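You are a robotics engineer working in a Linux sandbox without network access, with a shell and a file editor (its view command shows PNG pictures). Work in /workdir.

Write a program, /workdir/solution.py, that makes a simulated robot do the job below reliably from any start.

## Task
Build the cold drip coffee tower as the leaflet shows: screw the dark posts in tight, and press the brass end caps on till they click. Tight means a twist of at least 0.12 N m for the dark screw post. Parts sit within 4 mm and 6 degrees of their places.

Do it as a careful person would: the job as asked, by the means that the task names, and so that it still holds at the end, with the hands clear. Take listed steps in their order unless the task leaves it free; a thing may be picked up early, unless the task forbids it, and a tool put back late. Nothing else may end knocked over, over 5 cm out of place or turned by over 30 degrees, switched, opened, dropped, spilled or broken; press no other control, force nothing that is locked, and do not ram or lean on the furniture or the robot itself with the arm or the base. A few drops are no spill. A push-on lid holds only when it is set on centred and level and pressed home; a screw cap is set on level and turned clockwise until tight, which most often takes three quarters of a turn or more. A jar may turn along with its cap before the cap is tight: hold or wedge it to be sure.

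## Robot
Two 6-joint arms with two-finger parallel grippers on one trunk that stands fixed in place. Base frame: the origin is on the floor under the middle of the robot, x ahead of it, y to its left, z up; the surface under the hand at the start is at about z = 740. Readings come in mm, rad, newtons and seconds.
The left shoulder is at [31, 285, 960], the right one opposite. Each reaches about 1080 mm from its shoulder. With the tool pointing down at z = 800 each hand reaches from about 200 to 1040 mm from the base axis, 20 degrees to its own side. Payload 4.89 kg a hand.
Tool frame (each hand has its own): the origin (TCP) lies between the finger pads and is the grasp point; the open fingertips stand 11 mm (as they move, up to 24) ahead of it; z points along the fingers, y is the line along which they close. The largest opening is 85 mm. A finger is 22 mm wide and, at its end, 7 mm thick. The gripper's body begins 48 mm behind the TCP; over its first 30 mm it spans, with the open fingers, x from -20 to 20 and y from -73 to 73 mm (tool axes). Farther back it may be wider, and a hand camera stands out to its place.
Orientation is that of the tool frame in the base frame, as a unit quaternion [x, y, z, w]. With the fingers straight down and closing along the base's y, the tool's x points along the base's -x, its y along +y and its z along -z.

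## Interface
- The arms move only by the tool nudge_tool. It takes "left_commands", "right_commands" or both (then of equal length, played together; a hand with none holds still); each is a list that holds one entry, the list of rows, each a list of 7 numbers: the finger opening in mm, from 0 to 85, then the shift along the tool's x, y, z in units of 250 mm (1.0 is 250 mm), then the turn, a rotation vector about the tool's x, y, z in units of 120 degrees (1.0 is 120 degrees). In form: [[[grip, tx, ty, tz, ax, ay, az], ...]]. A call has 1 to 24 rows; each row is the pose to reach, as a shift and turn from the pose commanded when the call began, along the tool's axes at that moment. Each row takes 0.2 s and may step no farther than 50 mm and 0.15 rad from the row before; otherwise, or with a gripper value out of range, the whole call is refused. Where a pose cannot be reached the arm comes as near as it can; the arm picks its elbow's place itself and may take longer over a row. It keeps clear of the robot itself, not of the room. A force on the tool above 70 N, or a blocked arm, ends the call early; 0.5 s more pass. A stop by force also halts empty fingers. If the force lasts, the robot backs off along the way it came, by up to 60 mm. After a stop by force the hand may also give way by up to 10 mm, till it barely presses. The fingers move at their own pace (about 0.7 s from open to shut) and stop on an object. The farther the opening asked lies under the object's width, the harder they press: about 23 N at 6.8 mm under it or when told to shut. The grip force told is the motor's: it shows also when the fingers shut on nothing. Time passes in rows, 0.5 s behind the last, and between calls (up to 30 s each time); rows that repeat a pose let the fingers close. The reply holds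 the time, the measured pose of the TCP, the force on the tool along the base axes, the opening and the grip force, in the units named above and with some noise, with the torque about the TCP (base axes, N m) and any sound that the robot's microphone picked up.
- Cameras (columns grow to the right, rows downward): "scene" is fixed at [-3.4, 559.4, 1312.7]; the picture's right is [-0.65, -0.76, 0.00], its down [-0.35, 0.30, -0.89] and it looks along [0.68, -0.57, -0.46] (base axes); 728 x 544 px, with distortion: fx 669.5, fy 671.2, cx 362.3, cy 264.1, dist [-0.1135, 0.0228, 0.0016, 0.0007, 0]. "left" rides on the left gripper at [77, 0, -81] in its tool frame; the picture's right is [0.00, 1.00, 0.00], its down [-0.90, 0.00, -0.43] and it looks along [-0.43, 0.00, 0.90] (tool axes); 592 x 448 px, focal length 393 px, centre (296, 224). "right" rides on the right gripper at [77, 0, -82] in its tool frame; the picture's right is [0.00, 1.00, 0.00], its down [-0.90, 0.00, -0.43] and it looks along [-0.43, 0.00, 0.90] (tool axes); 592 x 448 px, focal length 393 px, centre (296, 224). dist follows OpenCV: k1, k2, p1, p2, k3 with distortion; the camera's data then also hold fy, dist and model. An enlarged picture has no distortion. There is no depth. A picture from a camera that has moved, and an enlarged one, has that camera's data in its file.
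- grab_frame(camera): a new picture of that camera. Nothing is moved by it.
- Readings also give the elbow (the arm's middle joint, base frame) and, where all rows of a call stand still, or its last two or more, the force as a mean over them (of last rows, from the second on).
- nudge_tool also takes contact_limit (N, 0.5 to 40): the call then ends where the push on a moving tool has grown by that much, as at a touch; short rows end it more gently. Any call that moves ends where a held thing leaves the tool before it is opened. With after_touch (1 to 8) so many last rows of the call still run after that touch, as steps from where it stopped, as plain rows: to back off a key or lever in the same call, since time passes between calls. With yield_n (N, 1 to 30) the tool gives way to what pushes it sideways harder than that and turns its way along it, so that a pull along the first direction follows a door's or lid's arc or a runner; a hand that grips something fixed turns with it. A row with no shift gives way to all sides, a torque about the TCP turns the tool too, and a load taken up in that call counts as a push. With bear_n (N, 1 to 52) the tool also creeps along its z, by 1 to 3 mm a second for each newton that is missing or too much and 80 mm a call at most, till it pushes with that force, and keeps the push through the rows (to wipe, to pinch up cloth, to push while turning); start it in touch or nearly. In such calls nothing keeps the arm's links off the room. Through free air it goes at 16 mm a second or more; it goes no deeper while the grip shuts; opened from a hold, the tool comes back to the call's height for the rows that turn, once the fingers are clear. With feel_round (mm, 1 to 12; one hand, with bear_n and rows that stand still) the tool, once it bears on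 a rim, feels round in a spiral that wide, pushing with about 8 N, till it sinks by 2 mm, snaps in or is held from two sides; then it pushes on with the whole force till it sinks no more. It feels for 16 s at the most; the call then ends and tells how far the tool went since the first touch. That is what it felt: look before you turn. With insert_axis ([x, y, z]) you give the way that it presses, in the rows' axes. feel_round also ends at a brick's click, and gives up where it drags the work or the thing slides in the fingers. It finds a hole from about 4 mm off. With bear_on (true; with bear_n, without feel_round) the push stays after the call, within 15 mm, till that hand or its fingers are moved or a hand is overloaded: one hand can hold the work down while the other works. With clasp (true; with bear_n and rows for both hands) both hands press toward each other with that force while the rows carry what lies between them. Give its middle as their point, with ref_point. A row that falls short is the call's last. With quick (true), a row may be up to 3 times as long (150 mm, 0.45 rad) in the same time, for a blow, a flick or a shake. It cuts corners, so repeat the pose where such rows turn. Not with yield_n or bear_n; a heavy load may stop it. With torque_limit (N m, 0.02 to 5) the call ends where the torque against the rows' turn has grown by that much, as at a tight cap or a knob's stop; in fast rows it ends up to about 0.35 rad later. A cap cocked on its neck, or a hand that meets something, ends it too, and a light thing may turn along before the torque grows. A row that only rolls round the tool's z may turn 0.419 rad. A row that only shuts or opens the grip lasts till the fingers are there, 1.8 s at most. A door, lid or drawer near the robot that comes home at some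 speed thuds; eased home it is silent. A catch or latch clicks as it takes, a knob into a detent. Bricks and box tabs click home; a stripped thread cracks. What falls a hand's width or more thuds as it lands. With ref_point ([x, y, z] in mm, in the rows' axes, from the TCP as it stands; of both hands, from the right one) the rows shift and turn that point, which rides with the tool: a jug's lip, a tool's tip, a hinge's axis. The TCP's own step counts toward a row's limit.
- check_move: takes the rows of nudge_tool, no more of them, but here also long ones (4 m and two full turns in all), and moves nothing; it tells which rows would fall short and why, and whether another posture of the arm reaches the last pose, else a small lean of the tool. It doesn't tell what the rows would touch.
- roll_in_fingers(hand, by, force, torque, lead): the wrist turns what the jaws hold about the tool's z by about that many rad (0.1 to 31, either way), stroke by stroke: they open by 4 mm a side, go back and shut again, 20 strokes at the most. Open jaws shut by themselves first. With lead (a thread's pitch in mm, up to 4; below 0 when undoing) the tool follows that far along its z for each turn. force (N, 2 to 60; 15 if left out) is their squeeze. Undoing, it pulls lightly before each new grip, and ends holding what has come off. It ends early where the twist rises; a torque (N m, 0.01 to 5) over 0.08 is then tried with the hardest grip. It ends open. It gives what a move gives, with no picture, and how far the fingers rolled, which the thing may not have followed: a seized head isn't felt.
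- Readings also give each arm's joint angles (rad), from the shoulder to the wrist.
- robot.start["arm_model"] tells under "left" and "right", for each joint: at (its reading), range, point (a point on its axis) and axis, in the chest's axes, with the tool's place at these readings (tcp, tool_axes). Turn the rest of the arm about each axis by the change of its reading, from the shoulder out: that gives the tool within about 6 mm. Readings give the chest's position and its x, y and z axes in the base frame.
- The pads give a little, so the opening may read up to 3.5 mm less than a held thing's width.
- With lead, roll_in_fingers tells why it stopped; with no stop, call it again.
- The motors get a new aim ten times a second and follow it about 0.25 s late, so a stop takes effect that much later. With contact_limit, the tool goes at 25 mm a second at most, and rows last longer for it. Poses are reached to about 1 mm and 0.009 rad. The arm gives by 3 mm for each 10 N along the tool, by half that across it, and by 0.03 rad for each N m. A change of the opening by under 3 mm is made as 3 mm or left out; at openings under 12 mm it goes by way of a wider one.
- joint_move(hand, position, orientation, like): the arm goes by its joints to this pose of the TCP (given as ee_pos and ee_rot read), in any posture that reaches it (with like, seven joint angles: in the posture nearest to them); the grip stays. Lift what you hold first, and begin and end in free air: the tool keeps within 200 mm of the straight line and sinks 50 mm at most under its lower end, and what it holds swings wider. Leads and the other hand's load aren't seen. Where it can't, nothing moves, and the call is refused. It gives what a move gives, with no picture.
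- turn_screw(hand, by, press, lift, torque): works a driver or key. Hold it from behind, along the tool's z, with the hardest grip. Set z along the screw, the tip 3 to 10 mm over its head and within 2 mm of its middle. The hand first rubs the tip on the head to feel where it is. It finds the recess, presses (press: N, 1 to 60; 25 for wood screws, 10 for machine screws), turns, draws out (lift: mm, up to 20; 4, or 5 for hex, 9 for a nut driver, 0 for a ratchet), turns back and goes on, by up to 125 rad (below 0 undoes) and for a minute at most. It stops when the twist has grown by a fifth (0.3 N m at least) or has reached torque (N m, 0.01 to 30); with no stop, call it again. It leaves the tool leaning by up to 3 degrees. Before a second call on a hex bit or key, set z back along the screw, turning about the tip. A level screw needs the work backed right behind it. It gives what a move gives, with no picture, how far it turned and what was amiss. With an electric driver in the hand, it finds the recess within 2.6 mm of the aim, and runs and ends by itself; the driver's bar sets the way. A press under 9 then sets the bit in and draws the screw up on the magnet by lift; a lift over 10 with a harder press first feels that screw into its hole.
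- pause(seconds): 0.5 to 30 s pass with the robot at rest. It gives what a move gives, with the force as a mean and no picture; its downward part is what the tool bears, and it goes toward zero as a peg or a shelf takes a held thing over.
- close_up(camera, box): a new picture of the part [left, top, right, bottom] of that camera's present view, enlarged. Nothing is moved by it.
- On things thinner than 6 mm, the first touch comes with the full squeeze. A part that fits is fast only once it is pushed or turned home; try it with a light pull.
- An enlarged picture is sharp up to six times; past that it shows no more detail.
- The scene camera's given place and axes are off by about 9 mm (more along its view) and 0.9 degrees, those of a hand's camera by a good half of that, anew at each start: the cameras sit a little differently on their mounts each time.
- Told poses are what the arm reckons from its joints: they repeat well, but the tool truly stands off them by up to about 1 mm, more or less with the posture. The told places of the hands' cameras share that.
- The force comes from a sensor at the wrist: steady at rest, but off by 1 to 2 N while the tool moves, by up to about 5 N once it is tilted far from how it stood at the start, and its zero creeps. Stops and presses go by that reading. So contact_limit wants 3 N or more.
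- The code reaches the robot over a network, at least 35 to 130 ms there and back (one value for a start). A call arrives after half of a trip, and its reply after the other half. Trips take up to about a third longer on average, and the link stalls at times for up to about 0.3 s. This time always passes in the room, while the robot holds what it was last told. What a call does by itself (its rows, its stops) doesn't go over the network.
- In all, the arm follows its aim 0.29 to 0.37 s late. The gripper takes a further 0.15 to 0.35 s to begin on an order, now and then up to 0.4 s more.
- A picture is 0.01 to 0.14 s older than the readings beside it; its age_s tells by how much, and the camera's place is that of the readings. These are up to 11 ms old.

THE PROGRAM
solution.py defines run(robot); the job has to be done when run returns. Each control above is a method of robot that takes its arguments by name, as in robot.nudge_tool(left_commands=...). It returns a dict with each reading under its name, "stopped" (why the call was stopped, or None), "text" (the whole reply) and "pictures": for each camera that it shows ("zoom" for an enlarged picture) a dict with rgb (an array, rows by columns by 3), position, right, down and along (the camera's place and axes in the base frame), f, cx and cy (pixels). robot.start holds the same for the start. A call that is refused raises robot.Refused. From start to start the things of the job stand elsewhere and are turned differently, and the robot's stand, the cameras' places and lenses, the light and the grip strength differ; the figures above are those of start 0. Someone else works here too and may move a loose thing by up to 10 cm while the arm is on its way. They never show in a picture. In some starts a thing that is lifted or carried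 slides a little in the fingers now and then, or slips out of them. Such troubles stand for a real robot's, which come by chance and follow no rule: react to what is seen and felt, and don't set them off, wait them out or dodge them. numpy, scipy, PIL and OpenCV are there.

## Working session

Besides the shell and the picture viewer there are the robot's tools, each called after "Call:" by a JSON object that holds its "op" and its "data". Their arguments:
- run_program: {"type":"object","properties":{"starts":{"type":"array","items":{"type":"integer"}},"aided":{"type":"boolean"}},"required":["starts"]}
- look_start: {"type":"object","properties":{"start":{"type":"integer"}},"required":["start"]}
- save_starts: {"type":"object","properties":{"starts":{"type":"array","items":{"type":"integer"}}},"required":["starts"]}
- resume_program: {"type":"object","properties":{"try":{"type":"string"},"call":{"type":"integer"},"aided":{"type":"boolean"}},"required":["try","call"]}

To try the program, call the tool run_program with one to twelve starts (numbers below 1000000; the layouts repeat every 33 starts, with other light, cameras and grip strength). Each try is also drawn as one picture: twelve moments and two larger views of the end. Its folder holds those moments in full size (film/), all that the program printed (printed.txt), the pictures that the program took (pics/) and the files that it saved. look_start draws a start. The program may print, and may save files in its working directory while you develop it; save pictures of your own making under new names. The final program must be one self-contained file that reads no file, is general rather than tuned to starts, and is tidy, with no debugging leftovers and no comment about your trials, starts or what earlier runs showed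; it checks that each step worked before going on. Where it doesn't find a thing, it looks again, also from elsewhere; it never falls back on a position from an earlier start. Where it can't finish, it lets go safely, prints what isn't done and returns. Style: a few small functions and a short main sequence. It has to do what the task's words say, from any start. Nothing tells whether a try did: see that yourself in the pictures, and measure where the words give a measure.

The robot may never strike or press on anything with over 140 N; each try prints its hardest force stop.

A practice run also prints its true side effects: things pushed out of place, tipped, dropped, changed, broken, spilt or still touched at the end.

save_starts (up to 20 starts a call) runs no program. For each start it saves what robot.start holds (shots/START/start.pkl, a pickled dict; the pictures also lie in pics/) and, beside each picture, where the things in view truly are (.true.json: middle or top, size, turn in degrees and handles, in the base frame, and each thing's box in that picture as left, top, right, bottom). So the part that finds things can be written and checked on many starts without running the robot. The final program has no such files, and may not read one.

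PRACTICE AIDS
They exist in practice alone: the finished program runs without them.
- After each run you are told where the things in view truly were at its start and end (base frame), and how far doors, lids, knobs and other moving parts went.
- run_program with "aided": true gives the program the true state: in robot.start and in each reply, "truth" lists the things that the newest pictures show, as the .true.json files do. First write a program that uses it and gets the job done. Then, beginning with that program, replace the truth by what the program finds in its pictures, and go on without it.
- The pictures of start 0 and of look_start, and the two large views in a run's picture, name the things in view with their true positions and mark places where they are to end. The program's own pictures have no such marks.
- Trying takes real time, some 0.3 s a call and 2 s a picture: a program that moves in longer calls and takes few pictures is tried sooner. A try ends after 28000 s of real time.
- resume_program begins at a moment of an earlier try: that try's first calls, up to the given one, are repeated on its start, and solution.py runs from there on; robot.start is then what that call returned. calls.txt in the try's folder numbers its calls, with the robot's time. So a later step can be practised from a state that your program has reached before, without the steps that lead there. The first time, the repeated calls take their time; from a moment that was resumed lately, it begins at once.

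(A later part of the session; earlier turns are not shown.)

```bash
cd /workdir; cat dev/p1_geometry.py dev/p2_kinds.py dev/p3_vision.py
```

```text
"""Builds the cold drip coffee tower of the leaflet with two arms and their hand cameras.

Lengths are in mm and angles in rad. A pose is a 4 x 4 matrix in the robot's base frame.
A part's own frame has its origin under the middle of the part and z up along its axis.
"""
from collections import Counter, namedtuple
from functools import lru_cache
from itertools import product

import cv2
import numpy as np
from scipy import ndimage
from scipy.spatial.transform import Rotation

DEG = np.pi / 180
UP = np.array([0.0, 0.0, 1.0])
TABLE = 740.0


# ---------------------------------------------------------------- poses

def pose(shift=(0, 0, 0), turn=(0, 0, 0)):
    """The pose with that origin and that rotation vector."""
    T = np.eye(4)
    T[:3, :3] = cv2.Rodrigues(np.array(turn, float))[0]
    T[:3, 3] = shift
    return T


def upright(x, y, z, yaw=0.0):
    return pose((x, y, z), (0, 0, yaw))


def inv(T):
    return np.linalg.inv(T)


def apply(T, points):
    return np.asarray(points, float) @ T[:3, :3].T + T[:3, 3]


def moved(T, shift):
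    """The pose T shifted along the base axes."""
    return pose(shift) @ T


def turn_of(T):
    return Rotation.from_matrix(T[:3, :3]).as_rotvec()


def yaw_of(T):
    return np.arctan2(T[1, 0], T[0, 0])


def tilt_of(T):
    return np.arccos(np.clip(T[2, 2], -1, 1))


def norm(v):
    return np.linalg.norm(v, axis=-1)


def unit(v):
    return v / np.maximum(norm(v), 1e-9)[..., None]


def wrap(angle, period=2 * np.pi):
    return (angle + period / 2) % period - period / 2

# ---------------------------------------------------------------- the kit

def ring(x, y, z, radius, count):
    """Points on a level circle and their tangents."""
    a = (np.arange(count) + 0.5) * 2 * np.pi / count
    return np.c_[x + radius * np.cos(a), y + radius * np.sin(a), z + 0 * a], np.c_[-np.sin(a), np.cos(a), 0 * a]


def line(start, end, step):
    """Points on a straight line and their tangents."""
    count = int(norm(end - start) / step) + 1
    t = (np.arange(count)[:, None] + 0.5) / count
    return start + t * (end - start), np.tile(unit(end - start), (count, 1))


def stack(curves):
    return [np.concatenate(column) for column in zip(*curves)]


class Round:
    """A turned part, given by (radius, height) pairs from its foot to its top.

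    bands: the heights between which it may be gripped. hollow: radius and depth of its mouth.
    tilts: the angles in degrees at which it comes to rest when it has fallen over.
    """

    def __init__(self, name, colours, profile, bands, tilts, hollow=None):
        self.name, self.colours, self.bands, self.hollow = name, colours, bands, hollow
        self.rests, self.tilts = [(0, TABLE)], [0, *tilts]
        self.r, self.z = np.array(profile, float).T
        self.height = self.z[-1]
        self.middle = UP * self.height / 2
        self.size = np.hypot(self.r.max(), self.height / 2)
        self.levels = np.unique(np.r_[self.z[1:] - 0.02, self.z[:-1] + 0.02, np.arange(0.5, self.height, 2)])
        self.hull = stack([ring(0, 0, z, r, 16) for r, z in profile])[0]

    def yaws(self, tilt):
        return np.arange(0, 360, 360 if tilt % 180 == 0 else 15) * DEG

    def radius_at(self, z):
        return np.interp(z, self.z + 1e-6 * np.arange(len(self.z)), self.r, left=0, right=0)

    def gap(self, points):
        """Distance from points in the part's frame to the part."""
        r, z = np.hypot(points[..., 0], points[..., 1]), points[..., 2]
        best = np.full(r.shape, np.inf)
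        for r0, z0, r1, z1 in zip(np.r_[0, self.r], np.r_[0, self.z], np.r_[self.r, 0], np.r_[self.z, self.height]):
            t = np.clip(((r - r0) * (r1 - r0) + (z - z0) * (z1 - z0)) / ((r1 - r0) ** 2 + (z1 - z0) ** 2), 0, 1)
            best = np.minimum(best, (r - r0 - t * (r1 - r0)) ** 2 + (z - z0 - t * (z1 - z0)) ** 2)
        gap = np.sqrt(best) * np.where(r < self.radius_at(z), -1, 1)
        if self.hollow:
            to_wall = np.hypot(self.hollow[0] - r, np.maximum(z - self.height, 0))
            gap = np.where(r < self.hollow[0], np.maximum(gap, np.minimum(to_wall, z - self.height + self.hollow[1])), gap)
        return gap

    def balls(self):
        """Balls (x, y, z, radius) that fill out the part's skin."""
        balls = []
        for z in np.linspace(4, self.height - 4, int(self.height / 11) + 2):
            r = self.radius_at(np.array([z - 3, z, z + 3])).max()
            size = min(r if r < 12 else 6, z, self.height - z)
            points = ring(0, 0, z, r - size, 1 if r == size else int(4 + r / 4))[0]
            balls.append(np.c_[points, np.full(len(points), size)])
        return np.vstack(balls)

    def cuts(self, points, eye):
        """For the sight lines to these points: whether the part lies before the point, and anywhere on the line."""
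        way = points - eye
        t = (self.levels - eye[2]) / np.where(abs(way[:, 2:]) < 1e-6, 1e-6, way[:, 2:])
        t = np.c_[t, -(way[:, :2] @ eye[:2]) / np.maximum(norm(way[:, :2]) ** 2, 1e-9)]
        x, y, z = (eye[k] + t * way[:, k:k + 1] for k in range(3))
        r = np.hypot(x, y)
        hit = r < self.radius_at(z) - 0.25
        solid = (r > self.hollow[0] + 0.25) | (z < self.height - self.hollow[1] - 0.25) if self.hollow else True
        return (hit & solid & (t < 1)).any(1), hit.any(1)

    def hides(self, points, eye):
        return self.cuts(points, eye)[0] & (self.colours[0] != 'glass')

    def edges(self, eye):
        """The edges seen from eye: points, tangents, and which of them belong to the outline."""
        mouth = [(self.hollow[0], self.height)] if self.hollow else []
        curves = [ring(0, 0, z, r, int(10 + 1.3 * r)) for r, z in [*zip(self.r, self.z), *mouth]]
        away, bearing = max(norm(eye[:2]), 1e-6), np.arctan2(eye[1], eye[0])
        for r0, z0, r1, z1 in zip(self.r, self.z, self.r[1:], self.z[1:]):
            cosine = (r0 + (r1 - r0) * (eye[2] - z0) / (z1 - z0)) / away if z1 - z0 > 1 else 2
            for a in bearing + np.arccos(cosine) * np.array([-1, 1]) if abs(cosine) < 1 else ():
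                curves.append(line(*np.array([[r * np.cos(a), r * np.sin(a), z] for r, z in ((r0, z0), (r1, z1))]), 4))
        points, tangents = stack(curves)
        hidden, inner = self.cuts(points, eye)
        seen = ~inner | (points[:, 2] > self.height - 0.5) if self.colours[0] == 'glass' else ~hidden
        return points[seen], tangents[seen], ~inner[seen]


class Slab:
    """A board with round holes (x, y, radius) in its top; through is the radius of an open hole in its middle."""

    def __init__(self, name, colours, box, holes=(), through=0, rest=(0, TABLE)):
        self.name, self.colours, self.holes, self.through = name, colours, holes, through
        self.rests, self.tilts = [rest], [rest[0]]
        self.half, self.height = np.array(box) / 2, box[2]
        self.middle = UP * self.height / 2
        self.size = norm(self.half)
        self.hull = np.vstack([self.corners(0), self.corners(self.height)])

    def yaws(self, tilt):
        return np.arange(-90, 90, 6) * DEG if abs(tilt) < 45 else [0.0]

    def corners(self, z, inset=0.0):
        a, b = self.half[:2] - inset
        return np.array([[a, b, z], [-a, b, z], [-a, -b, z], [a, -b, z]])

    def border(self, z, inset, step):
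        corners = self.corners(z, inset)
        return stack([line(p, q, step) for p, q in zip(corners, np.roll(corners, -1, 0))])

    def gap(self, points):
        q = abs(points - self.middle) - self.half
        gap = norm(np.maximum(q, 0)) + np.minimum(q.max(-1), 0)
        inside = self.through - norm(points[..., :2])
        return np.where(inside > 0, np.hypot(inside, np.maximum(q[..., 2], 0)), gap)

    def balls(self):
        points = np.vstack([self.corners(5, 4), self.border(5, 5, 14)[0], self.border(5, 28, 18)[0]])
        return np.c_[points, np.full(len(points), 5.0)]

    def hides(self, points, eye):
        hidden = np.zeros(len(points), bool)
        for z in (0.5, self.height - 0.5):
            t = (z - eye[2]) / (points[:, 2:] - eye[2] + 1e-9)
            hidden |= (t[:, 0] > 0) & (t[:, 0] < 0.998) & (self.gap(eye + t * (points - eye)) < 0)
        return hidden

    def edges(self, eye):
        rim = self.border(self.height, 0, 9)
        points, tangents = stack([rim] + [ring(x, y, self.height, r, int(10 + 0.9 * r)) for x, y, r in self.holes])
        return points, tangents, np.arange(len(points)) < len(rim[0])


CORNERS = np.array([[72, 45], [-72, 45], [-72, -45], [72, -45]], float)

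BASE = Slab('base', ('dark',), (190, 130, 20), [(0, 0, 33.3)] + [(x, y, r) for x, y in CORNERS for r in (4.2, 7.5)])
PLATE = Slab('plate', ('dark',), (184, 124, 10), [(0, 0, 21.9)] + [(x, y, 5.6) for x, y in CORNERS], 22, (0, TABLE + 14))
BATTEN = Slab('batten', ('pale',), (16, 130, 14))
RACK = Slab('rack', ('pale', 'dark'), (236, 116, 20))
STAND = Slab('stand', ('pale',), (184, 92, 46), [(-44, 0, 22), (44, 0, 22)])
LEAFLET = Slab('leaflet', ('white',), (297, 420, 4), rest=(-60, TABLE))

DARK_POST = Round('dark post', ('dark', 'brass'), [
    (3, 0), (4, 2), (4, 8), (11, 8), (11, 113), (4.9, 113), (4.9, 134), (3, 138)], [(50, 113)], [90])
PALE_POST = Round('pale post', ('pale', 'brass'), [
    (11, 0), (11, 136), (4.9, 136), (4.9, 153), (3, 157)], [(70, 136)], [90])
CARAFE = Round('carafe', ('glass',), [
    (27.5, 0), (31.8, 4), (31.8, 46), (24.5, 63.5), (26.2, 76)], [(4, 47)], [90, 101, 180])
FUNNEL = Round('funnel', ('glass',), [
    (4.3, 0), (5, 9), (16, 17), (20.7, 22), (20.7, 30), (28, 30), (28, 86)], [(30, 86)], [53, 92, 180], (26, 52))
BASKET = Round('basket', ('steel', 'coffee'), [(20, 0), (23.8, 4), (24, 70)], [(4, 70)], [90, 180], (22, 10))
SCREEN = Round('screen', ('brass',), [(19, 0), (20, 1), (20, 3), (6, 3), (6, 23)], [(3, 23), (0, 3)], [125, 180])
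CAP = Round('cap', ('brass',), [(11.3, 0), (11.3, 20), (6, 24), (0.5, 25)], [(0, 21)], [90, 146, 180])
GLOBE = Round('globe', ('glass',), [
    (3, 0), (3, 6), (7, 6), (7, 20), (21, 28), (21, 38), (27, 38), (34.7, 52), (38.6, 60), (41, 75), (39.5, 89),
    (34.8, 101), (26.7, 111), (27, 126)], [(110, 126)], [59, 85, 109, 180], (24.5, 20))
LID = Round('lid', ('pale',), [
    (21.3, 0), (23, 2), (23, 8), (29, 8), (29, 13.5), (7.8, 15), (7.8, 24), (11, 28.5), (9.7, 35)],
    [(24, 35), (8, 14)], [137, 180])

# What is on the table, in the order in which it is looked for.
BOARDS = [PLATE, PLATE, BASE]
KIT = BOARDS + [LEAFLET, RACK] + 4 * [DARK_POST, PALE_POST] + [STAND, BASKET, CARAFE, GLOBE, FUNNEL, LID, SCREEN] + 4 * [CAP]

# The places on a holder where a part may stand, in the holder's frame.
PEGS = [(x, y) for x in (-84, -28, 28, 84) for y in (-30, 30)]
PERCHES = {
    (DARK_POST, RACK): [(x, y, 12) for x, y in PEGS], (PALE_POST, RACK): [(x, y, 20) for x, y in PEGS],
    (GLOBE, STAND): [(-44, 0, 8), (44, 0, 8)], (FUNNEL, STAND): [(-44, 0, 16), (44, 0, 16)],
    (FUNNEL, BASE): [(0, 0, 16)],
}

# The leaflet's steps: the part, where it goes on the base, and the height of its foot above the base's.
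MIDDLE = [(0, 0)]
STEPS = [
    (DARK_POST, CORNERS, 12), (CARAFE, MIDDLE, 16), (PLATE, MIDDLE, 125), (FUNNEL, MIDDLE, 105),
    (BASKET, MIDDLE, 139), (SCREEN, MIDDLE, 199), (PALE_POST, CORNERS, 135), (PLATE, MIDDLE, 271),
    (CAP, CORNERS, 281), (GLOBE, MIDDLE, 243), (LID, MIDDLE, 361),
]


class Thing:
    """Something in the room: its kind and where it was last seen."""

    def __init__(self, kind, where):
        self.kind, self.pose = kind, where

    @property
    def middle(self):
        return apply(self.pose, self.kind.middle)

    def gap(self, points):
        return self.kind.gap(apply(inv(self.pose), points))

    def balls(self):
        balls = self.kind.balls()
        return np.c_[apply(self.pose, balls[:, :3]), balls[:, 3]]

    def edges(self, eye):
        """Points, tangents, a point just inside each, and which belong to the outline."""
        points, tangents, outline = self.kind.edges(apply(inv(self.pose), eye))
        inside = points * [0, 0, 0.96] + 0.04 * self.kind.middle
        return apply(self.pose, points), tangents @ self.pose[:3, :3].T, apply(self.pose, inside), outline

    def hides(self, points, eye):
        """Which of the points it hides from eye."""
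        near = norm(np.cross(unit(points - eye), self.middle - eye)) < self.kind.size
        if near.any():
            back = inv(self.pose)
            near[near] = self.kind.hides(apply(back, points[near]), apply(back, eye))
        return near


def resting(kind, x, y, level, tilt=0.0, yaw=0.0):
    """The pose with the part's middle over (x, y), its top leaning towards yaw and its lowest point on that level."""
    T = upright(0, 0, 0, yaw) @ pose(turn=(0, tilt, 0))
    return moved(T, [*([x, y] - apply(T, kind.middle)[:2]), level - apply(T, kind.hull)[:, 2].min()])


# ---------------------------------------------------------------- pictures

def ramp(x, low, high):
    return np.clip((x - low) / (high - low), 0, 1)


# How much a pixel looks like each material. u, v and l are the logs of its red over green,
# its blue over green and its brightness, each less that of the table.
COLOURS = {
    'table': lambda u, v, l: ramp(np.hypot(u, v), 0.055, 0.03),
    'glass': lambda u, v, l: ramp(v - u, 0.02, 0.05) * ramp(u, 0.09, 0.05) * ramp(l, -0.9, -0.6),
    'dark': lambda u, v, l: ramp(u, 0.22, 0.32) * ramp(l, -0.3, -0.48) * ramp(v, -0.5, -0.38),
    'pale': lambda u, v, l: ramp(u, 0.17, 0.26) * ramp(l, -0.65, -0.45) * ramp(v, -0.5, -0.38) * ramp(v, -0.1, -0.17),
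    'brass': lambda u, v, l: ramp(v, -0.3, -0.45),
    'coffee': lambda u, v, l: ramp(u, 0.18, 0.28) * ramp(v, -0.1, -0.05) * ramp(l, -0.6, -0.8),
    'steel': lambda u, v, l: ramp(u, 0.02, 0.05) * ramp(u, 0.3, 0.22) * ramp(v, 0.0, 0.03),
    'white': lambda u, v, l: ramp(u, 0.06, 0.1) * ramp(u, 0.3, 0.22) * ramp(v, -0.04, 0.0) * ramp(l, -0.4, -0.2),
}


def sample(image, pixels):
    pixels = np.clip(pixels, -9000, 9000).astype(np.float32)
    return cv2.remap(image, pixels[..., 0], pixels[..., 1], cv2.INTER_LINEAR)


def camera_pose(picture):
    axes = np.c_[picture['right'], picture['down'], picture['along']]
    return pose(picture['position'], Rotation.from_matrix(axes).as_rotvec())


class View:
    """One picture of a hand's camera."""

    def __init__(self, hand, picture):
        self.hand, self.width, self.told = hand, hand.width, camera_pose(picture)
        self.tool = self.told @ inv(hand.mount)
        self.f, self.centre = picture['f'], np.array([picture['cx'], picture['cy']]) - 0.5
        rgb = cv2.GaussianBlur(picture['rgb'].astype(np.float32), (0, 0), 1.0)
        self.vivid = 2 * rgb - rgb.mean(2, keepdims=True)
        red, green, blue = cv2.split(np.log(rgb + 6))
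        self.chroma = np.dstack([cv2.blur(red - green, (3, 3)), cv2.blur(blue - green, (3, 3)), green])
        self.maps = {}

    @property
    def pose(self):
        return self.told @ self.hand.mount_error

    def pixels(self, points):
        points = apply(inv(self.pose), points)
        return self.centre + self.f * points[..., :2] / np.maximum(points[..., 2:], 1.0)

    def cover(self, shapes, margin=1):
        """1 where the picture shows any of these convex shapes, each given by its corners."""
        mask = np.zeros(self.chroma.shape[:2], np.float32)
        for corners in shapes:
            if apply(inv(self.pose), corners)[:, 2].max() > 1:
                hull = cv2.convexHull(np.clip(self.pixels(corners), -30000, 30000).astype(np.int32))
                cv2.fillConvexPoly(mask, hull, 1)
        return cv2.dilate(mask, np.ones((2 * margin + 1,) * 2))

    def clear(self):
        """1 where the picture is not covered by the hand's own fingers."""
        if 'clear' not in self.maps:
            y, tip = self.width / 2, finger_tip(self.width)
            boxes = (((-12, 12), (y - 1, y + 14), (tip + 1, -40)), ((-19, 19), (y - 2, y + 34), (tip - 34, -60)))
            self.maps['clear'] = 1 - self.cover(apply(self.tool, [(a, side * b, c) for a in xs for b in ys for c in zs])
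                                                for xs, ys, zs in boxes for side in (-1, 1))
        return self.maps['clear']

    def colour(self, names):
        """From 0 to 1, how much each pixel looks like one of these materials."""
        if names not in self.maps:
            u, v, l = cv2.split(self.chroma - self.hand.table_tint)
            table = l[np.hypot(u, v) < 0.03]
            l = l - (np.percentile(table, 60) if table.size > 3000 else 0)
            self.maps[names] = np.max([COLOURS[name](u, v, l) for name in names], 0).astype(np.float32) * self.clear()
        return self.maps[names]


def table_tint(views):
    """The table's colour as one camera sees it: the commonest in the middle of the workplace."""
    middle = [(x, y, TABLE) for x in (560, 1000) for y in (-500, 500)]
    seen = np.vstack([v.chroma[v.cover([middle]) * v.clear() > 0] for v in views])
    count, *bins = np.histogram2d(*seen[:, :2].T, 150, [(-1.5, 1.5)] * 2)
    peak = np.unravel_index(ndimage.gaussian_filter(count, 0.7).argmax(), count.shape)
    tint = np.array([b[i] + 0.01 for b, i in zip(bins, peak)])
    for _ in range(3):
        tint = np.median(seen[norm(seen[:, :2] - tint[:2]) < 0.04], 0)
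    return tint


# ---------------------------------------------------------------- fitting edges to pictures

class Edges:
    """A thing's edges in one picture, and what the picture shows across each of them."""

    def __init__(self, thing, view, screens):
        self.view, self.colours, eye = view, thing.kind.colours, view.pose[:3, 3]
        points, tangents, inside, outline = thing.edges(eye)
        at = view.pixels(points)
        seen = (at > 4).all(1) & (at < np.array(view.chroma.shape[1::-1]) - 5).all(1)
        seen &= sample(view.clear(), at[None])[0] > 0.5
        for screen in screens:
            if screen is not thing and seen.any():
                seen[seen] = ~screen.hides(points[seen], eye)
        self.points, self.at, self.outline = points[seen], at[seen], outline[seen]
        self.along = unit(view.pixels(self.points + 0.1 * tangents[seen]) - self.at)
        self.normal = self.along[:, ::-1] * [1, -1]
        self.normal *= np.where(self.shift(inside[seen]) > 0, -1, 1)[:, None]
        self.gradient = np.stack([10 * self.shift(self.points + step) for step in np.eye(3) / 10], 1)

    def shift(self, points):
        """How far outward the edges would lie, in pixels, if they were at these points."""
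        return ((self.view.pixels(points) - self.at) * self.normal).sum(1)

    def slopes(self, pivot):
        """How far they move outward with a shift along each base axis, and a turn about each through the pivot."""
        return np.c_[self.gradient, np.cross(self.points - pivot, self.gradient)]

    def across(self, image, offsets):
        line = self.at[:, None] + offsets[..., None] * self.normal[:, None]
        return sum(sample(image, line + k * self.along[:, None]) for k in (-1.5, 0, 1.5)) / 3

    def steps(self, offsets):
        """The strength of the picture's edge at each offset."""
        return norm(self.across(self.view.vivid, offsets + 1) - self.across(self.view.vivid, offsets - 1))

    def nearest(self, window):
        """The offset of the best edge within the window, and whether there is one."""
        offsets = np.arange(-window - 1, window + 1.1, 0.5)
        g = self.steps(offsets)
        peaks = (g[:, 1:-1] >= g[:, 2:]) & (g[:, 1:-1] >= g[:, :-2])
        i = 1 + np.argmax(peaks * np.sqrt(g[:, 1:-1]) * np.exp(-(offsets[1:-1] / window) ** 2), 1)
        a, b, c = (g[np.arange(len(i)), i + k] for k in (-1, 0, 1))
        between_samples = np.clip((a - c) / (2 * (a - 2 * b + c) - 1e-6), -0.5, 0.5)
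        return offsets[i] + 0.5 * between_samples, (b > 3.5) & (b >= np.maximum(a, c))

    def contrast(self, offsets):
        """How much more of the thing's colour lies inside its outline than outside, were it at each offset."""
        colour, depth = self.view.colour(self.colours), 1 + 1.5 * norm(self.gradient)[:, None]
        return (self.across(colour, offsets - depth) - self.across(colour, offsets + depth)) * self.outline[:, None]

    def evidence(self, offsets):
        g = self.steps(offsets)
        return g / (g + 12) + 0.7 * self.contrast(offsets)


def edges_in(group, views, screens):
    edges = [Edges(thing, view, screens) for thing in group for view in views]
    return [e for e in edges if len(e.points) > 5]


def displace(group, pivot, motion):
    """Shifts the things and turns them about the pivot, both along the base axes."""
    for thing in group:
        thing.pose = pose(pivot + motion[:3], motion[3:]) @ pose(-pivot) @ thing.pose


def sliding(reach, turn=0.0, rise=0.0):
    """The motions left to a thing that rests on something level."""
    motions = np.diag([reach, reach, rise, 0, 0, turn])
    return motions[norm(motions) > 0]


def scan(group, views, screens, freedom, pivot, count=15):
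    """Tries every mix of the motions in freedom; moves the group by the one that agrees best, and gives its score."""
    mixes = np.stack(np.meshgrid(*[np.linspace(-1, 1, count)] * len(freedom)), -1).reshape(-1, len(freedom))
    total, points = np.zeros(len(mixes)), 10
    for e in edges_in(group, views, screens):
        slope = e.slopes(pivot) @ freedom.T
        span = int(min(abs(slope).sum(1).max(), 250)) + 2
        evidence = e.evidence(np.arange(-span, span + 1.0))
        evidence = ndimage.maximum_filter1d(evidence, 1 + 2 * int(np.median(norm(slope)) / count), 1)
        index = np.clip(np.rint(mixes @ slope.T).astype(int) + span, 0, 2 * span)
        total += evidence[np.arange(len(slope)), index].sum(1)
        points += len(slope)
    scores = total / points - 0.01 * norm(mixes) ** 2
    displace(group, pivot, mixes[scores.argmax()] @ freedom)
    return scores.max()


def robust_step(slope, miss, so_far, softness):
    """The least-squares step that ignores stray edges and, weakly, keeps each unknown near its first guess."""
    step, trust = np.zeros(slope.shape[1]), 10.0
    for _ in range(6):
        weighted = slope.T / (1 + ((miss - slope @ step) / softness) ** 2)
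        step = np.linalg.solve(weighted @ slope + trust * np.eye(len(step)), weighted @ miss - trust * so_far)
    return step


def refine(group, views, screens, freedom, pivot):
    """Moves the group onto the nearest edges."""
    mix = np.zeros(len(freedom))
    for window in (4, 3, 2):
        edges = edges_in(group, views, screens)
        if not edges:
            break
        miss, found = stack([e.nearest(window) for e in edges])
        slope = np.vstack([e.slopes(pivot) for e in edges]) @ freedom.T
        step = robust_step(slope[found], miss[found], mix, window / 3)
        mix += step
        displace(group, pivot, step @ freedom)


def fit(group, views, screens, freedom, pivot=None):
    pivot = group[0].middle if pivot is None else pivot
    scan(group, views, screens, freedom[:3], pivot)
    refine(group, views, screens, freedom, pivot)


def calibrate(hand, views, boards, screens):
    """Finds how the hand's camera truly sits on its mount, from boards seen in several pictures."""
    sizes, freedom = np.diag([8, 8, 8, DEG, DEG, DEG]), sliding(30, 10 * DEG, 0.5)
    unknowns = np.zeros(6 + 4 * len(boards))
    for window in (0, 0, 6, 4, 3, 2, 2):
        rows, misses = [], []
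        for k, board in enumerate(boards):
            for e in edges_in([board], views, screens):
                if window:
                    miss, found = e.nearest(window)
                else:
                    copy = Thing(board.kind, board.pose)
                    scan([copy], [e.view], [], sliding(16, rise=20), copy.middle, 17)
                    miss, found = e.shift(e.points + copy.middle - board.middle), np.full(len(e.at), len(e.at) > 80)
                row, camera = np.zeros((len(miss), len(unknowns))), e.view.pose
                row[:, :6] = -e.slopes(camera[:3, 3]) @ np.kron(np.eye(2), camera[:3, :3]) @ sizes
                row[:, 6 + 4 * k:10 + 4 * k] = e.slopes(board.middle) @ freedom.T
                rows.append(row[found])
                misses.append(miss[found])
        if not rows:
            return
        step = robust_step(np.vstack(rows), np.concatenate(misses), unknowns, (window or 9) / 3)
        unknowns += step
        hand.mount_error = hand.mount_error @ pose(*np.split(sizes @ step[:6], 2))
        for board, mix in zip(boards, step[6:].reshape(-1, 4)):
            displace([board], board.middle, mix @ freedom)
    for view in views:
        view.maps.clear()
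```

```bash
cd /workdir; cat dev/p4_search.py dev/p5_arm.py
```

```text
# ---------------------------------------------------------------- searching the table

SEEN, FOUND, SURE = 0.25, 0.35, 0.45     # matches that confirm a thing, that find one, and that end the search
CELL = 4.0
GRID_CORNER, GRID_SIZE = np.array([360.0, -860.0]), (220, 420)


def layer(views, images, z):
    """The means of a colour and of bare table over a level grid at that height; rows run along y, columns along x."""
    grid = np.array([[CELL, 0, GRID_CORNER[0]], [0, CELL, GRID_CORNER[1]], [0, 0, z], [0, 0, 1]])
    total = np.zeros((*GRID_SIZE[::-1], 3), np.float32)
    for view, image in zip(views, images):
        lens = np.c_[np.diag([view.f, view.f, 0])[:, :2], [*view.centre, 1]]
        total += cv2.warpPerspective(image, lens @ (inv(view.pose) @ grid)[:3], GRID_SIZE,
                                     flags=cv2.INTER_LINEAR | cv2.WARP_INVERSE_MAP)
    return [total[..., k] / (total[..., 2] + 0.4) for k in (0, 1)]


def signs_in(view, colour):
    return cv2.blur(np.dstack([colour, view.colour(('table',)), view.clear()]), (3, 3))


def table_top(views):
    """The corners of the table."""
    green = layer(views, [signs_in(v, v.clear()) for v in views], TABLE)[1] > 0.4
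    green = ndimage.binary_opening(green, iterations=2)
    labels = ndimage.label(green)[0]
    cells = np.argwhere(labels == np.bincount(labels[green]).argmax())[:, ::-1]
    return np.c_[GRID_CORNER + CELL * cv2.boxPoints(cv2.minAreaRect(cells.astype(np.float32))), np.full(4, TABLE)]


def unexplained(kind, view, table, known):
    """The kind's colour where neither the floor nor a known thing accounts for it."""
    alike = [t for t in known if {*t.kind.colours} & {*kind.colours} or t.kind is LEAFLET]
    free = 1 - view.cover([apply(t.pose, t.kind.hull) for t in alike], 2)
    if {'dark', 'pale', 'white'} & {*kind.colours}:
        free *= view.cover([table])
    return view.colour(kind.colours) * free


def probes(kind):
    """Points just inside the part and points just outside it."""
    low, high = kind.hull.min(0), kind.hull.max(0)
    points = np.random.default_rng(0).uniform(low - 12, high + 12, (9000, 3))
    gap, count = kind.gap(points), int(40 + kind.size / 2)
    return points[(gap > -7) & (gap < -1)][:count], points[(gap > 5) & (gap < 12)][:2 * count]


def likely_places(kind, views, table, known, rests, count):
    """The poses at which the part's shape fits its colour best; rests are pairs of tilt and height of the support."""
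    signs = [signs_in(view, unexplained(kind, view, table, known)) for view in views]
    layers, places, (inner, outer), pad = {}, [], probes(kind), 70

    def mean_over(points, side):
        total = np.zeros(GRID_SIZE[::-1], np.float32)
        for x, y, z in np.rint(points / CELL).astype(int):
            if z not in layers:
                colour, bare = layer(views, signs, z * CELL)
                layers[z] = np.pad(colour - 2 * bare, pad), np.pad(colour, pad)
            total += layers[z][side][pad + y:pad + y + GRID_SIZE[1], pad + x:pad + x + GRID_SIZE[0]]
        return total / len(points)

    for tilt, level in rests:
        for yaw in kind.yaws(tilt):
            T = resting(kind, 0, 0, level, tilt * DEG, yaw)
            around = apply(T, outer)
            around = around[(around[:, 2] > level) & (around[:, 2] < apply(T, kind.hull)[:, 2].max())]
            score = mean_over(apply(T, inner), 0) - mean_over(around, 1)
            for _ in range(3 if len(kind.yaws(tilt)) > 1 else 8):
                row, column = np.unravel_index(score.argmax(), score.shape)
                places.append((score[row, column], moved(T, [*(GRID_CORNER + CELL * np.array([column, row])), 0])))
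                cv2.circle(score, (int(column), int(row)), 5, -9, -1)
    return [T for _, T in sorted(places, key=lambda place: -place[0])[:count]]


def facing(thing, views, count=6):
    """The views that show the thing best."""
    def off_centre(view):
        at = view.pixels(thing.middle)
        return norm(at - view.centre + [0, 40]) + 300 * (1 - sample(view.clear(), at[None, None])[0, 0])
    return sorted(views, key=off_centre)[:count]


def leeway(thing, reach):
    """The small motions by which a resting thing may differ from a guess."""
    if isinstance(thing.kind, Slab):
        return sliding(reach * max(1, thing.kind.size / 100), 7 * DEG, 1.0)
    if abs(thing.pose[2, 2]) > 0.99:
        return sliding(reach, 0, 1.0)
    return np.vstack([sliding(reach, 12 * DEG, 3.0), [0, 0, 0, *thing.pose[:3, 1] * 6 * DEG]])


def match(group, views, screens):
    """How well the pictures show the things just there: about 0.7 if clearly, under 0.2 if not, nan if out of sight."""
    scores = []
    for e in edges_in(group, views, screens):
        miss, found = e.nearest(2)
        sharp, depth = found & (abs(miss) < 1.2), 1 + 2 * norm(e.gradient)[:, None]
        inside = e.across(e.view.colour(e.colours), -depth) - e.across(e.view.colour(('table',)), -depth)
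        outside = e.across(e.view.colour(e.colours), depth)
        scores.append(0.6 * sharp + 0.4 * np.where(e.outline, (inside - outside)[:, 0], sharp))
    count = sum(map(len, scores))
    return np.concatenate(scores).sum() / (count + 10) if count > 25 else np.nan


def follow(group, views, screens, freedom, pivot=None):
    """Fits the group where the pictures show it, and gives the match; where they don't, it is left as it was."""
    before = [thing.pose for thing in group]
    fit(group, views, screens, freedom, pivot)
    score = match(group, views, screens)
    if not score > SEEN:
        for thing, T in zip(group, before):
            thing.pose = T
    return score


def perches(kind, things):
    return [t.pose @ pose(place) for t in things for place in PERCHES.get((kind, t.kind), ())]


def guesses(kind, views, table, known, hints):
    """Lists of poses at which one more part of that kind may be, the likeliest list first."""
    yield hints + perches(kind, known)
    yield likely_places(kind, views, table, known, kind.rests, 20)
    yield likely_places(kind, views, table, known, [(tilt, TABLE) for tilt in kind.tilts], 90)
    tops = {round(t.pose[2, 3] + t.kind.height, -1) for t in known if t.kind in (BASE, PLATE, RACK, STAND)}
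    yield likely_places(kind, views, table, known, list(product(kind.tilts, tops)), 120)


def best_of(kind, poses, views, known):
    """The match of the best of these guesses once it is fitted, and that thing."""
    things = [t for t in (Thing(kind, T) for T in poses) if all(norm(t.middle - other.middle) > 18 for other in known)]
    things.sort(key=lambda t: -scan([t], facing(t, views, 4), known, leeway(t, 8)[:3], t.middle, 11))
    best = 0.0, None
    for thing in things[:5]:
        near = facing(thing, views)
        fit([thing], near, known, leeway(thing, 5))
        score = match([thing], near, known)
        best = (score, thing) if score > best[0] else best
    return best


def find(kind, views, table, known, hints):
    """One more part of that kind than those known, or None if the pictures show none."""
    best = FOUND, None
    for poses in guesses(kind, views, table, known, hints):
        best = max(best, best_of(kind, poses, views, known), key=lambda found: found[0])
        if best[0] > SURE:
            break
    return best[1]


# ---------------------------------------------------------------- the arms

class Trouble(Exception):
    """A step did not go as it should."""


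DOWN = pose(turn=(0, np.pi, 0))
SPARE = 13.0      # how much wider than a part the fingers open
SQUEEZE = 3.5     # how far under its width they close to carry it


def finger_tip(width):
    """How far the fingertips stand ahead of the TCP at that opening."""
    return 11 + 57.15 * (np.sqrt(1 - (0.641 - (85 - width) / 114.3) ** 2) - 0.7675)


def hand_balls(opening, width=None):
    """Balls (x, y, z, radius) that fill the hand, the pads first, with the fingers as long as they get at width."""
    y, tip = opening / 2, finger_tip(opening if width is None else width)
    finger = [(x, y + 3.5, tip - back, 3.5) for x in (-7, 0, 7) for back in (3.5, 11, 20, 32)]
    finger += [(0, y + 7.5, tip - back, 6.5) for back in (16, 27, 38)]
    finger += [(x, b, c, 11) for x in (-8, 8) for b, c in (
        (y + 6, tip - 54), (y + 20, tip - 54), (y / 2 + 38, tip / 2 - 67), (56, -82))]
    body = [(0, 0, -68, 20), (0, 20, -68, 20), (0, -20, -68, 20), (0, 0, -112, 43), (0, 0, -150, 45), (0, 0, -195, 50),
            (-40, 0, -86, 18), (-40, 0, -112, 18), (84, 8, -93, 25), (84, -8, -93, 25), (55, 0, -120, 20)]
    return np.array([(a, side * b, c, r) for a, b, c, r in finger for side in (-1, 1)] + body, float)


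PADS = 24


def tool_pose(q):
    """Poses from rows of x, y, z, yaw, tilt and roll; with no turn the fingers point down."""
    T = np.tile(DOWN, (len(q), 1, 1))
    T[:, :3, :3] = Rotation.from_euler('ZYX', q[:, 3:] * [1, -1, 1]).as_matrix() @ DOWN[:3, :3]
    T[:, :3, 3] = q[:, :3]
    return T


def arm_posture(side, tools):
    """For each pose of the tool: balls that fill the arm, how hard the pose is to reach, and the last joint's angle."""
    root, along = np.array([60, 420 * side, 960]), tools[:, :3, 2]
    hub = tools[:, :3, 3] - 242 * along
    away = norm(hub[:, :2] - root[:2])
    swing = np.arctan2(hub[:, 1] - root[1], hub[:, 0] - root[0]) + side * np.arcsin(134 / np.maximum(away, 135))
    out = np.c_[np.cos(swing), np.sin(swing), 0 * swing]
    across = np.cross(UP, out)
    link = unit(np.cross(along, across))
    inward = -side * across
    wrist = hub - 100 * link - 134 * inward
    span = norm(wrist - root)
    lift = np.arcsin((wrist[:, 2] - root[2]) / span) + np.arccos(np.clip((425 ** 2 + span ** 2 - 392 ** 2) / (850 * span), -1, 1))
    elbow = root + 425 * (np.cos(lift)[:, None] * out + np.sin(lift)[:, None] * UP)
    centres = [hub, hub - 50 * link, wrist + 134 * inward, wrist + 70 * inward]
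    centres += [wrist + k * (elbow - wrist) for k in np.linspace(0, 1, 7)]
    centres += [elbow + 138 * inward + k * (root - elbow) for k in (0, 0.2, 0.4, 0.6)]
    radii = np.r_[[60] * 4, np.linspace(60, 72, 7), [78] * 4]
    roll = np.arctan2(-(tools[:, :3, 1] * link).sum(1), -(tools[:, :3, 0] * link).sum(1))
    lean = abs((along * across).sum(1))
    reachable = (span < 802) & (away > 310) & (abs(roll) < 166 * DEG) & (lean < 0.85) & (along[:, 2] < -0.4)
    strain = ramp(span, 760, 802) + ramp(away, 370, 310) + ramp(abs(roll), 2.3, 2.9) / 2 + ramp(lean, 0.4, 0.85)
    return np.stack(centres, 1), radii, np.where(reachable, strain, np.inf), roll


class Hand:
    """One arm with its gripper and camera. load is the part that it holds, with its pose in the tool's frame."""

    def __init__(self, robot, name, side):
        self.robot, self.name, self.side = robot, name, side
        self.grip, self.load, self.came_from, self.heard = 85.0, None, None, ''
        self.mount_error, self.table_tint = np.eye(4), None
        self.read(robot.start)
        self.mount = inv(self.pose) @ camera_pose(robot.start['pictures'][name])

    def read(self, reply):
        place, turn, torque, self.width, self.squeeze = (
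            reply[f'{self.name}_{key}'] for key in ('ee_pos', 'ee_rot', 'wrist_torque', 'gripper_width', 'grip_force'))
        self.pose, self.twist = pose(place, Rotation.from_quat(turn).as_rotvec()), torque[2]
        self.heard += str(reply.get('heard', ''))

    def picture(self):
        return View(self, self.robot.grab_frame(camera=self.name)['pictures'][self.name])

    def config(self, tool):
        """x, y, z, yaw, tilt and roll of that pose, with a yaw that the last joint reaches without unwinding."""
        angles = Rotation.from_matrix(tool[:3, :3] @ DOWN[:3, :3]).as_euler('ZYX') * [1, -1, 1]
        roll = arm_posture(self.side, tool[None])[3][0]
        angles[0] = roll + wrap(angles[0] - roll)
        return np.r_[tool[:3, 3], angles]

    def play(self, poses, **limits):
        """One call through these poses; tells whether it was stopped."""
        rows = [[self.grip, *T[:3, 3] / 250, *turn_of(T) / (120 * DEG)] for T in inv(self.pose) @ np.array(poses)]
        reply = self.robot.nudge_tool(**{f'{self.name}_commands': [np.array(rows).tolist()]}, **limits)
        self.read(reply)
        if self.load and self.squeeze < 1:
            self.load = None
            raise Trouble('the part slipped out of the fingers')
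        return bool(reply['stopped'])

        if opening != self.grip:
            self.grip = float(opening)
            self.play(self.pose[None])

    def glide(self, goal, step=None, **limits):
        """Goes straight to the goal, easing in and out, by at most step a row; tells whether it was stopped on the way."""
        step, turn = step or (14 if self.load else 40), 0.08 if self.load else 0.12
        start, end = self.config(self.pose), self.config(goal)
        rows = max(norm(end[:3] - start[:3]) / step, norm(end[3:] - start[3:]) / turn)
        calls = int(rows / 21) + 1
        count = int(rows / calls) + 3
        ease = np.cumsum([min(k + 1, count - k, 3) for k in range(count)])
        for target in np.linspace(start, end, calls + 1)[1:]:
            here = self.config(self.pose)
            if self.play(tool_pose(here + np.outer(ease / ease[-1], target - here)), **limits):
                return True
        return False

    def move(self, goal, within=3.0, **limits):
        """Glides to the goal and makes sure that it is there."""
        for _ in range(3):
            if self.glide(goal, **limits):
                raise Trouble(f'the {self.name} hand met something')
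            miss = inv(self.pose) @ goal
            if max(norm(miss[:3, 3]), 100 * norm(turn_of(miss))) < within:
                return
        if norm(miss[:3, 3]) > 3:
            raise Trouble(f'the {self.name} hand fell short')
```

```bash
cd /workdir; cat dev/p6_plan.py
```

```text
# ---------------------------------------------------------------- planning

BACK_OFF = 70.0   # how far behind a grip the hand stops to look


def backed(tool, distance=BACK_OFF):
    return tool @ pose((0, 0, -distance))


def raised(tool, height):
    return moved(tool, UP * height)


class Seat:
    """A place in the tower, and the part that has been put there."""

    def __init__(self, kind, offset):
        self.kind, self.offset, self.part = kind, pose(offset), None


class Room:
    """What is known of the table and the things on it."""

    def __init__(self, robot):
        self.hands = [Hand(robot, 'left', 1), Hand(robot, 'right', -1)]
        self.things, self.seats, self.measured_by = [], [], None
        self.table = np.array([[430, -600, TABLE], [1130, 600, TABLE]])
        self.floor = TABLE + 220      # the hands keep this high until the table has been seen

    def others(self, *things):
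        return [t for t in self.things if t not in things]

    def of_kind(self, *kinds):
        return [t for t in self.things if t.kind in kinds]

    def tower(self):
        return self.of_kind(BASE) + [seat.part for seat in self.seats if seat.part in self.things]

    def goal(self, seat):
        return self.of_kind(BASE)[0].pose @ seat.offset

    def gaps(self, centres, radii, things):
        """The least distance from each set of balls to the table, the walls and these things, up to 40 mm."""
        x, y, z = np.moveaxis(centres, -1, 0)
        (_, right, _), (back, left, _) = self.table.min(0), self.table.max(0)
        gaps = np.min([z - self.floor, back - x, left + 220 - y, y - right + 220], 0)
        low, high = centres.min((0, 1)) - 120, centres.max((0, 1)) + 120
        for thing in things:
            middle, size = thing.middle, thing.kind.size
            if (middle + size > low).all() and (middle - size < high).all():
                near = norm(centres - middle) < radii + size + 40
                gaps[near] = np.minimum(gaps[near], thing.gap(centres[near]))
        return np.minimum((gaps - radii).min(-1), 40)

    def clearance(self, hand, tools, balls, things):
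        """For each pose of the tool: the room around the balls that ride on it and around the arm."""
        centres = np.einsum('nij,bj->nbi', tools[:, :3, :3], balls[:, :3]) + tools[:, None, :3, 3]
        arm, radii = arm_posture(hand.side, tools)[:2]
        centres, radii = np.concatenate([centres, arm], 1), np.r_[balls[:, 3], radii]
        to_parked_arm = np.maximum(hand.side * centres[..., 1] + 360, 1110 - centres[..., 2]) - radii
        return np.minimum(self.gaps(centres, radii, things), to_parked_arm.min(-1))


def way_cost(room, hand, waypoints, balls):
    """The length of a way, counting tight places many times; infinite if the arm can't go it."""
    legs = [np.linspace(a, b, 2 + int(norm((b - a) * [1, 1, 1, 150, 200, 200]) / 14))[1:] for a, b in zip(waypoints, waypoints[1:])]
    tools = tool_pose(np.vstack([waypoints[0], *legs]))
    _, _, strain, roll = arm_posture(hand.side, tools)
    if np.isinf(strain[3:]).any() or abs(np.diff(roll)).max() > 1:
        return np.inf
    gaps = room.clearance(hand, tools, balls, room.things)
    if gaps.min() < min(6, gaps[0] - 1, gaps[-1] - 1):
        return np.inf
    return len(tools) + 2 * len(legs) + (30 * ramp(gaps, 35, 0) ** 3).sum()


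def ways(start, goal):
    """Lists of ways from start to goal: first straight, or up, across and down; then by other stops."""
    top = max(start[2], goal[2])
    yield [[start, goal]] + [[start, np.r_[start[:2], z, start[3:]], np.r_[goal[:2], z, goal[3:]], goal]
                             for z in top + np.array([0, 30, 60, 100, 150, 210, 280])]
    chance = np.random.default_rng(0)
    for _ in range(6):
        batch = []
        for _ in range(40):
            ends = [q + chance.uniform(0, 1) * np.r_[-120 * tool_pose(q[None])[0, :3, 2], 0, 0, 0] for q in (start, goal)]
            z, inward = top + chance.uniform(0, 300), chance.uniform(0, 200, 2)
            stops = [np.r_[q[0] - d * (q[0] > 560), q[1], z, q[3:]] for q, d in zip((start, goal), inward)]
            middle = (stops[0] + stops[1]) / 2 + chance.normal(0, [100, 100, 40, 0.3, 0.2, 0])
            batch.append([start, *(q for q in (ends[0], stops[0], middle, stops[1], ends[1]) if chance.random() < 0.6), goal])
        yield batch


def travel(room, hand, goal):
    """Takes the hand, with what it holds, round everything known to the goal."""
    balls = np.vstack([hand_balls(hand.width)] + ([hand.load.balls()] if hand.load else []))
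    best, best_cost = None, np.inf
    for batch in ways(hand.config(hand.pose), hand.config(goal)):
        for way in batch:
            way = [way[0]] + [b for a, b in zip(way, way[1:]) if norm(b - a) > 0.01]
            cost = way_cost(room, hand, way, balls) if len(way) > 1 else 0
            best, best_cost = (way, cost) if cost < best_cost else (best, best_cost)
        if best_cost < 170:
            break
    if best is None:
        raise Trouble(f'the {hand.name} hand has no free way')
    for stop in best[1:]:
        hand.move(tool_pose(stop[None])[0], 5.0)


def park(room, hand):
    spot = upright(450, 450 * hand.side, 1150) @ DOWN
    if norm(hand.pose[:3, 3] - spot[:3, 3]) > 10:
        travel(room, hand, spot)


def make_way(room, hand):
    for other in room.hands:
        if other is not hand:
            park(room, other)


def look(room, hand, point, distance, yaw=0.0):
    """A picture of the point from about that far and with about that yaw."""
    q = np.array([[0, 0, 0, yaw + a, tilt, 0, d] for a in np.arange(-60, 61, 20) * DEG
                  for tilt in np.arange(-20, 41, 10) * DEG for d in distance * np.array([0.85, 1, 1.15])])
    tools = tool_pose(q[:, :6])
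    cameras = tools @ hand.mount
    tools[:, :3, 3] = point - q[:, 6:] * cameras[:, :3, 2] - cameras[:, :3, 3]
    gaps = room.clearance(hand, tools, hand_balls(hand.width), room.things)
    cost = arm_posture(hand.side, tools)[2] + abs(q[:, 3] - yaw) + 2 * abs(q[:, 4] + 10 * DEG) + 3 * abs(q[:, 6] / distance - 1)
    cost = np.where(gaps > 25, cost, np.inf)
    if np.isinf(cost.min()):
        return []
    travel(room, hand, tools[cost.argmin()])
    return [hand.picture()]


Hold = namedtuple('Hold', 'tool width cost')


def plate_holds():
    """One finger in the middle hole and one on the long or the short edge."""
    for (x, y, yaw), width, cost in (((0, 41, 0), 41.8, 0), ((56, 0, 90), 72, 1)):
        for flip, tilt in product((0, 180), (-24, -16, -8, 0, 8, 16, 24)):
            turn = upright(x, y, 5, (yaw + flip) * DEG) @ pose(turn=(0, -tilt * DEG, 0)) @ DOWN
            yield Hold(backed(turn, finger_tip(width) - 14), width, cost + abs(tilt) / 8)


def round_holds(kind):
    """Both pads flat against one of the part's bands, at every tilt and depth that the hand has room for."""
    for (low, high), tilt, depth in product(kind.bands, range(-180, 180, 15), (2, 7, 13, 20)):
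        for z in np.linspace(low + 1, high - 1, 2 + int((high - low) / 12)):
            turn = pose(UP * z, (0, -tilt * DEG, 0)) @ DOWN
            pad = apply(turn, [(x, 0, depth - back) for x in np.arange(-10, 11) for back in np.arange(1.5, 36)])
            half = np.sqrt(np.maximum(kind.radius_at(pad[:, 2]) ** 2 - pad[:, 0] ** 2, 0))
            width, touched = 2 * half.max(), pad[half > half.max() - 0.3, 2]
            if touched.min() < low or touched.max() > high or width < 2 * kind.radius_at(z) - 0.3:
                continue
            tool, shut, wide = backed(turn, finger_tip(width) - depth), hand_balls(width)[PADS:], hand_balls(width + SPARE)
            tests = [(tool, shut)] + [(backed(tool, d), wide) for d in (0, 15, 30)]
            if all((kind.gap(apply(T, balls[:, :3])) > balls[:, 3] + 0.5).all() for T, balls in tests):
                yield Hold(tool, width, 2 * ramp(np.ptp(touched), 28, 4) + ramp(depth, 8, 2) + (low != kind.bands[0][0]))


@lru_cache(None)
def holds(kind):
    return list(plate_holds() if kind is PLATE else round_holds(kind))


def aims(kind, where, hold):
    """The poses of the tool that have this hold on the part at that pose."""
    spins = np.arange(0, 360, 15 if kind is not PLATE and abs(where[2, 2]) > 0.99 else 180)
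    return where @ np.array([upright(0, 0, 0, a * DEG) for a in spins]) @ hold.tool


def rise_of(room, kind, where, things):
    """How far the part has to be raised from that pose to be well clear."""
    balls, heights = Thing(kind, where).balls(), np.arange(35, 126, 10)
    gaps = room.gaps(balls[:, :3] + heights[:, None, None] * UP, balls[:, 3], things)
    return heights[np.argmax(gaps >= min(24, gaps.max()))]


def aim_costs(room, hand, tools, width, rise, things):
    """How awkward each of these poses is for gripping or letting go; infinite where it can't be done."""
    stages = [tools, backed(tools, 20), backed(tools, 45), backed(tools), raised(tools, rise / 2), raised(tools, rise)]
    cost = np.max([arm_posture(hand.side, T)[2] for T in stages[::3] + stages[-1:]], 0) + 3 * (1 + tools[:, 2, 2])
    able = np.isfinite(cost)
    if able.any():
        balls, poses = hand_balls(width + SPARE, width), np.concatenate([T[able] for T in stages])
        tips, rest = (room.clearance(hand, poses, b, things).reshape(6, -1).min(0) for b in np.split(balls, [PADS]))
        cost[able] += np.where((tips > 1.5) & (rest > 3), 2 * ramp(tips, 5, 1) + 4 * ramp(rest, 18, 2) ** 2, np.inf)
    return cost


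def stroke_costs(costs):
    """For turning clockwise from each aim through those before it: the cost, and the angle that is free."""
    worst = np.maximum.accumulate([np.roll(costs, k) for k in range(11)], 0)[3:]
    angles = np.arange(3, 11) * 15 * DEG
    totals = worst + 3 / angles[:, None]
    return totals.min(0), angles[totals.argmin(0)]


Plan = namedtuple('Plan', 'cost hand thing hold pick lift place drop stroke')


def best_plan(room, parts, goal, screwed=False):
    """The easiest way to bring one of the parts to the goal, or None."""
    best = Plan(np.inf, *[None] * 8)
    for thing in parts:
        kind, things = thing.kind, room.others(thing)
        lift, drop = (rise_of(room, kind, T, things) for T in (thing.pose, goal))
        for hold, hand in product(sorted(holds(kind), key=lambda h: h.cost), room.hands):
            picks, places = aims(kind, thing.pose, hold), aims(kind, goal, hold)
            least = sum((arm_posture(hand.side, T)[2] + 3 * (1 + T[:, 2, 2])).min() for T in (picks, places))
            if hold.cost + least >= best.cost:
                continue
            to_place, strokes = aim_costs(room, hand, places, hold.width, drop, things), np.zeros(len(places))
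            if screwed:
                to_place, strokes = stroke_costs(to_place)
            if hold.cost + to_place.min() >= best.cost:
                continue
            rolls = [arm_posture(hand.side, T)[3] for T in (picks, places)]
            costs = aim_costs(room, hand, picks, hold.width, lift, things)[:, None] + to_place
            costs += hold.cost + 0.1 * (abs(rolls[0][:, None] - rolls[1]) + abs(rolls[0][:, None]))
            i, j = np.unravel_index(costs.argmin(), costs.shape)
            if costs[i, j] < best.cost:
                best = Plan(costs[i, j], hand, thing, hold, picks[i], lift, places[j], drop, strokes[j])
    return best if best.hand else None
```

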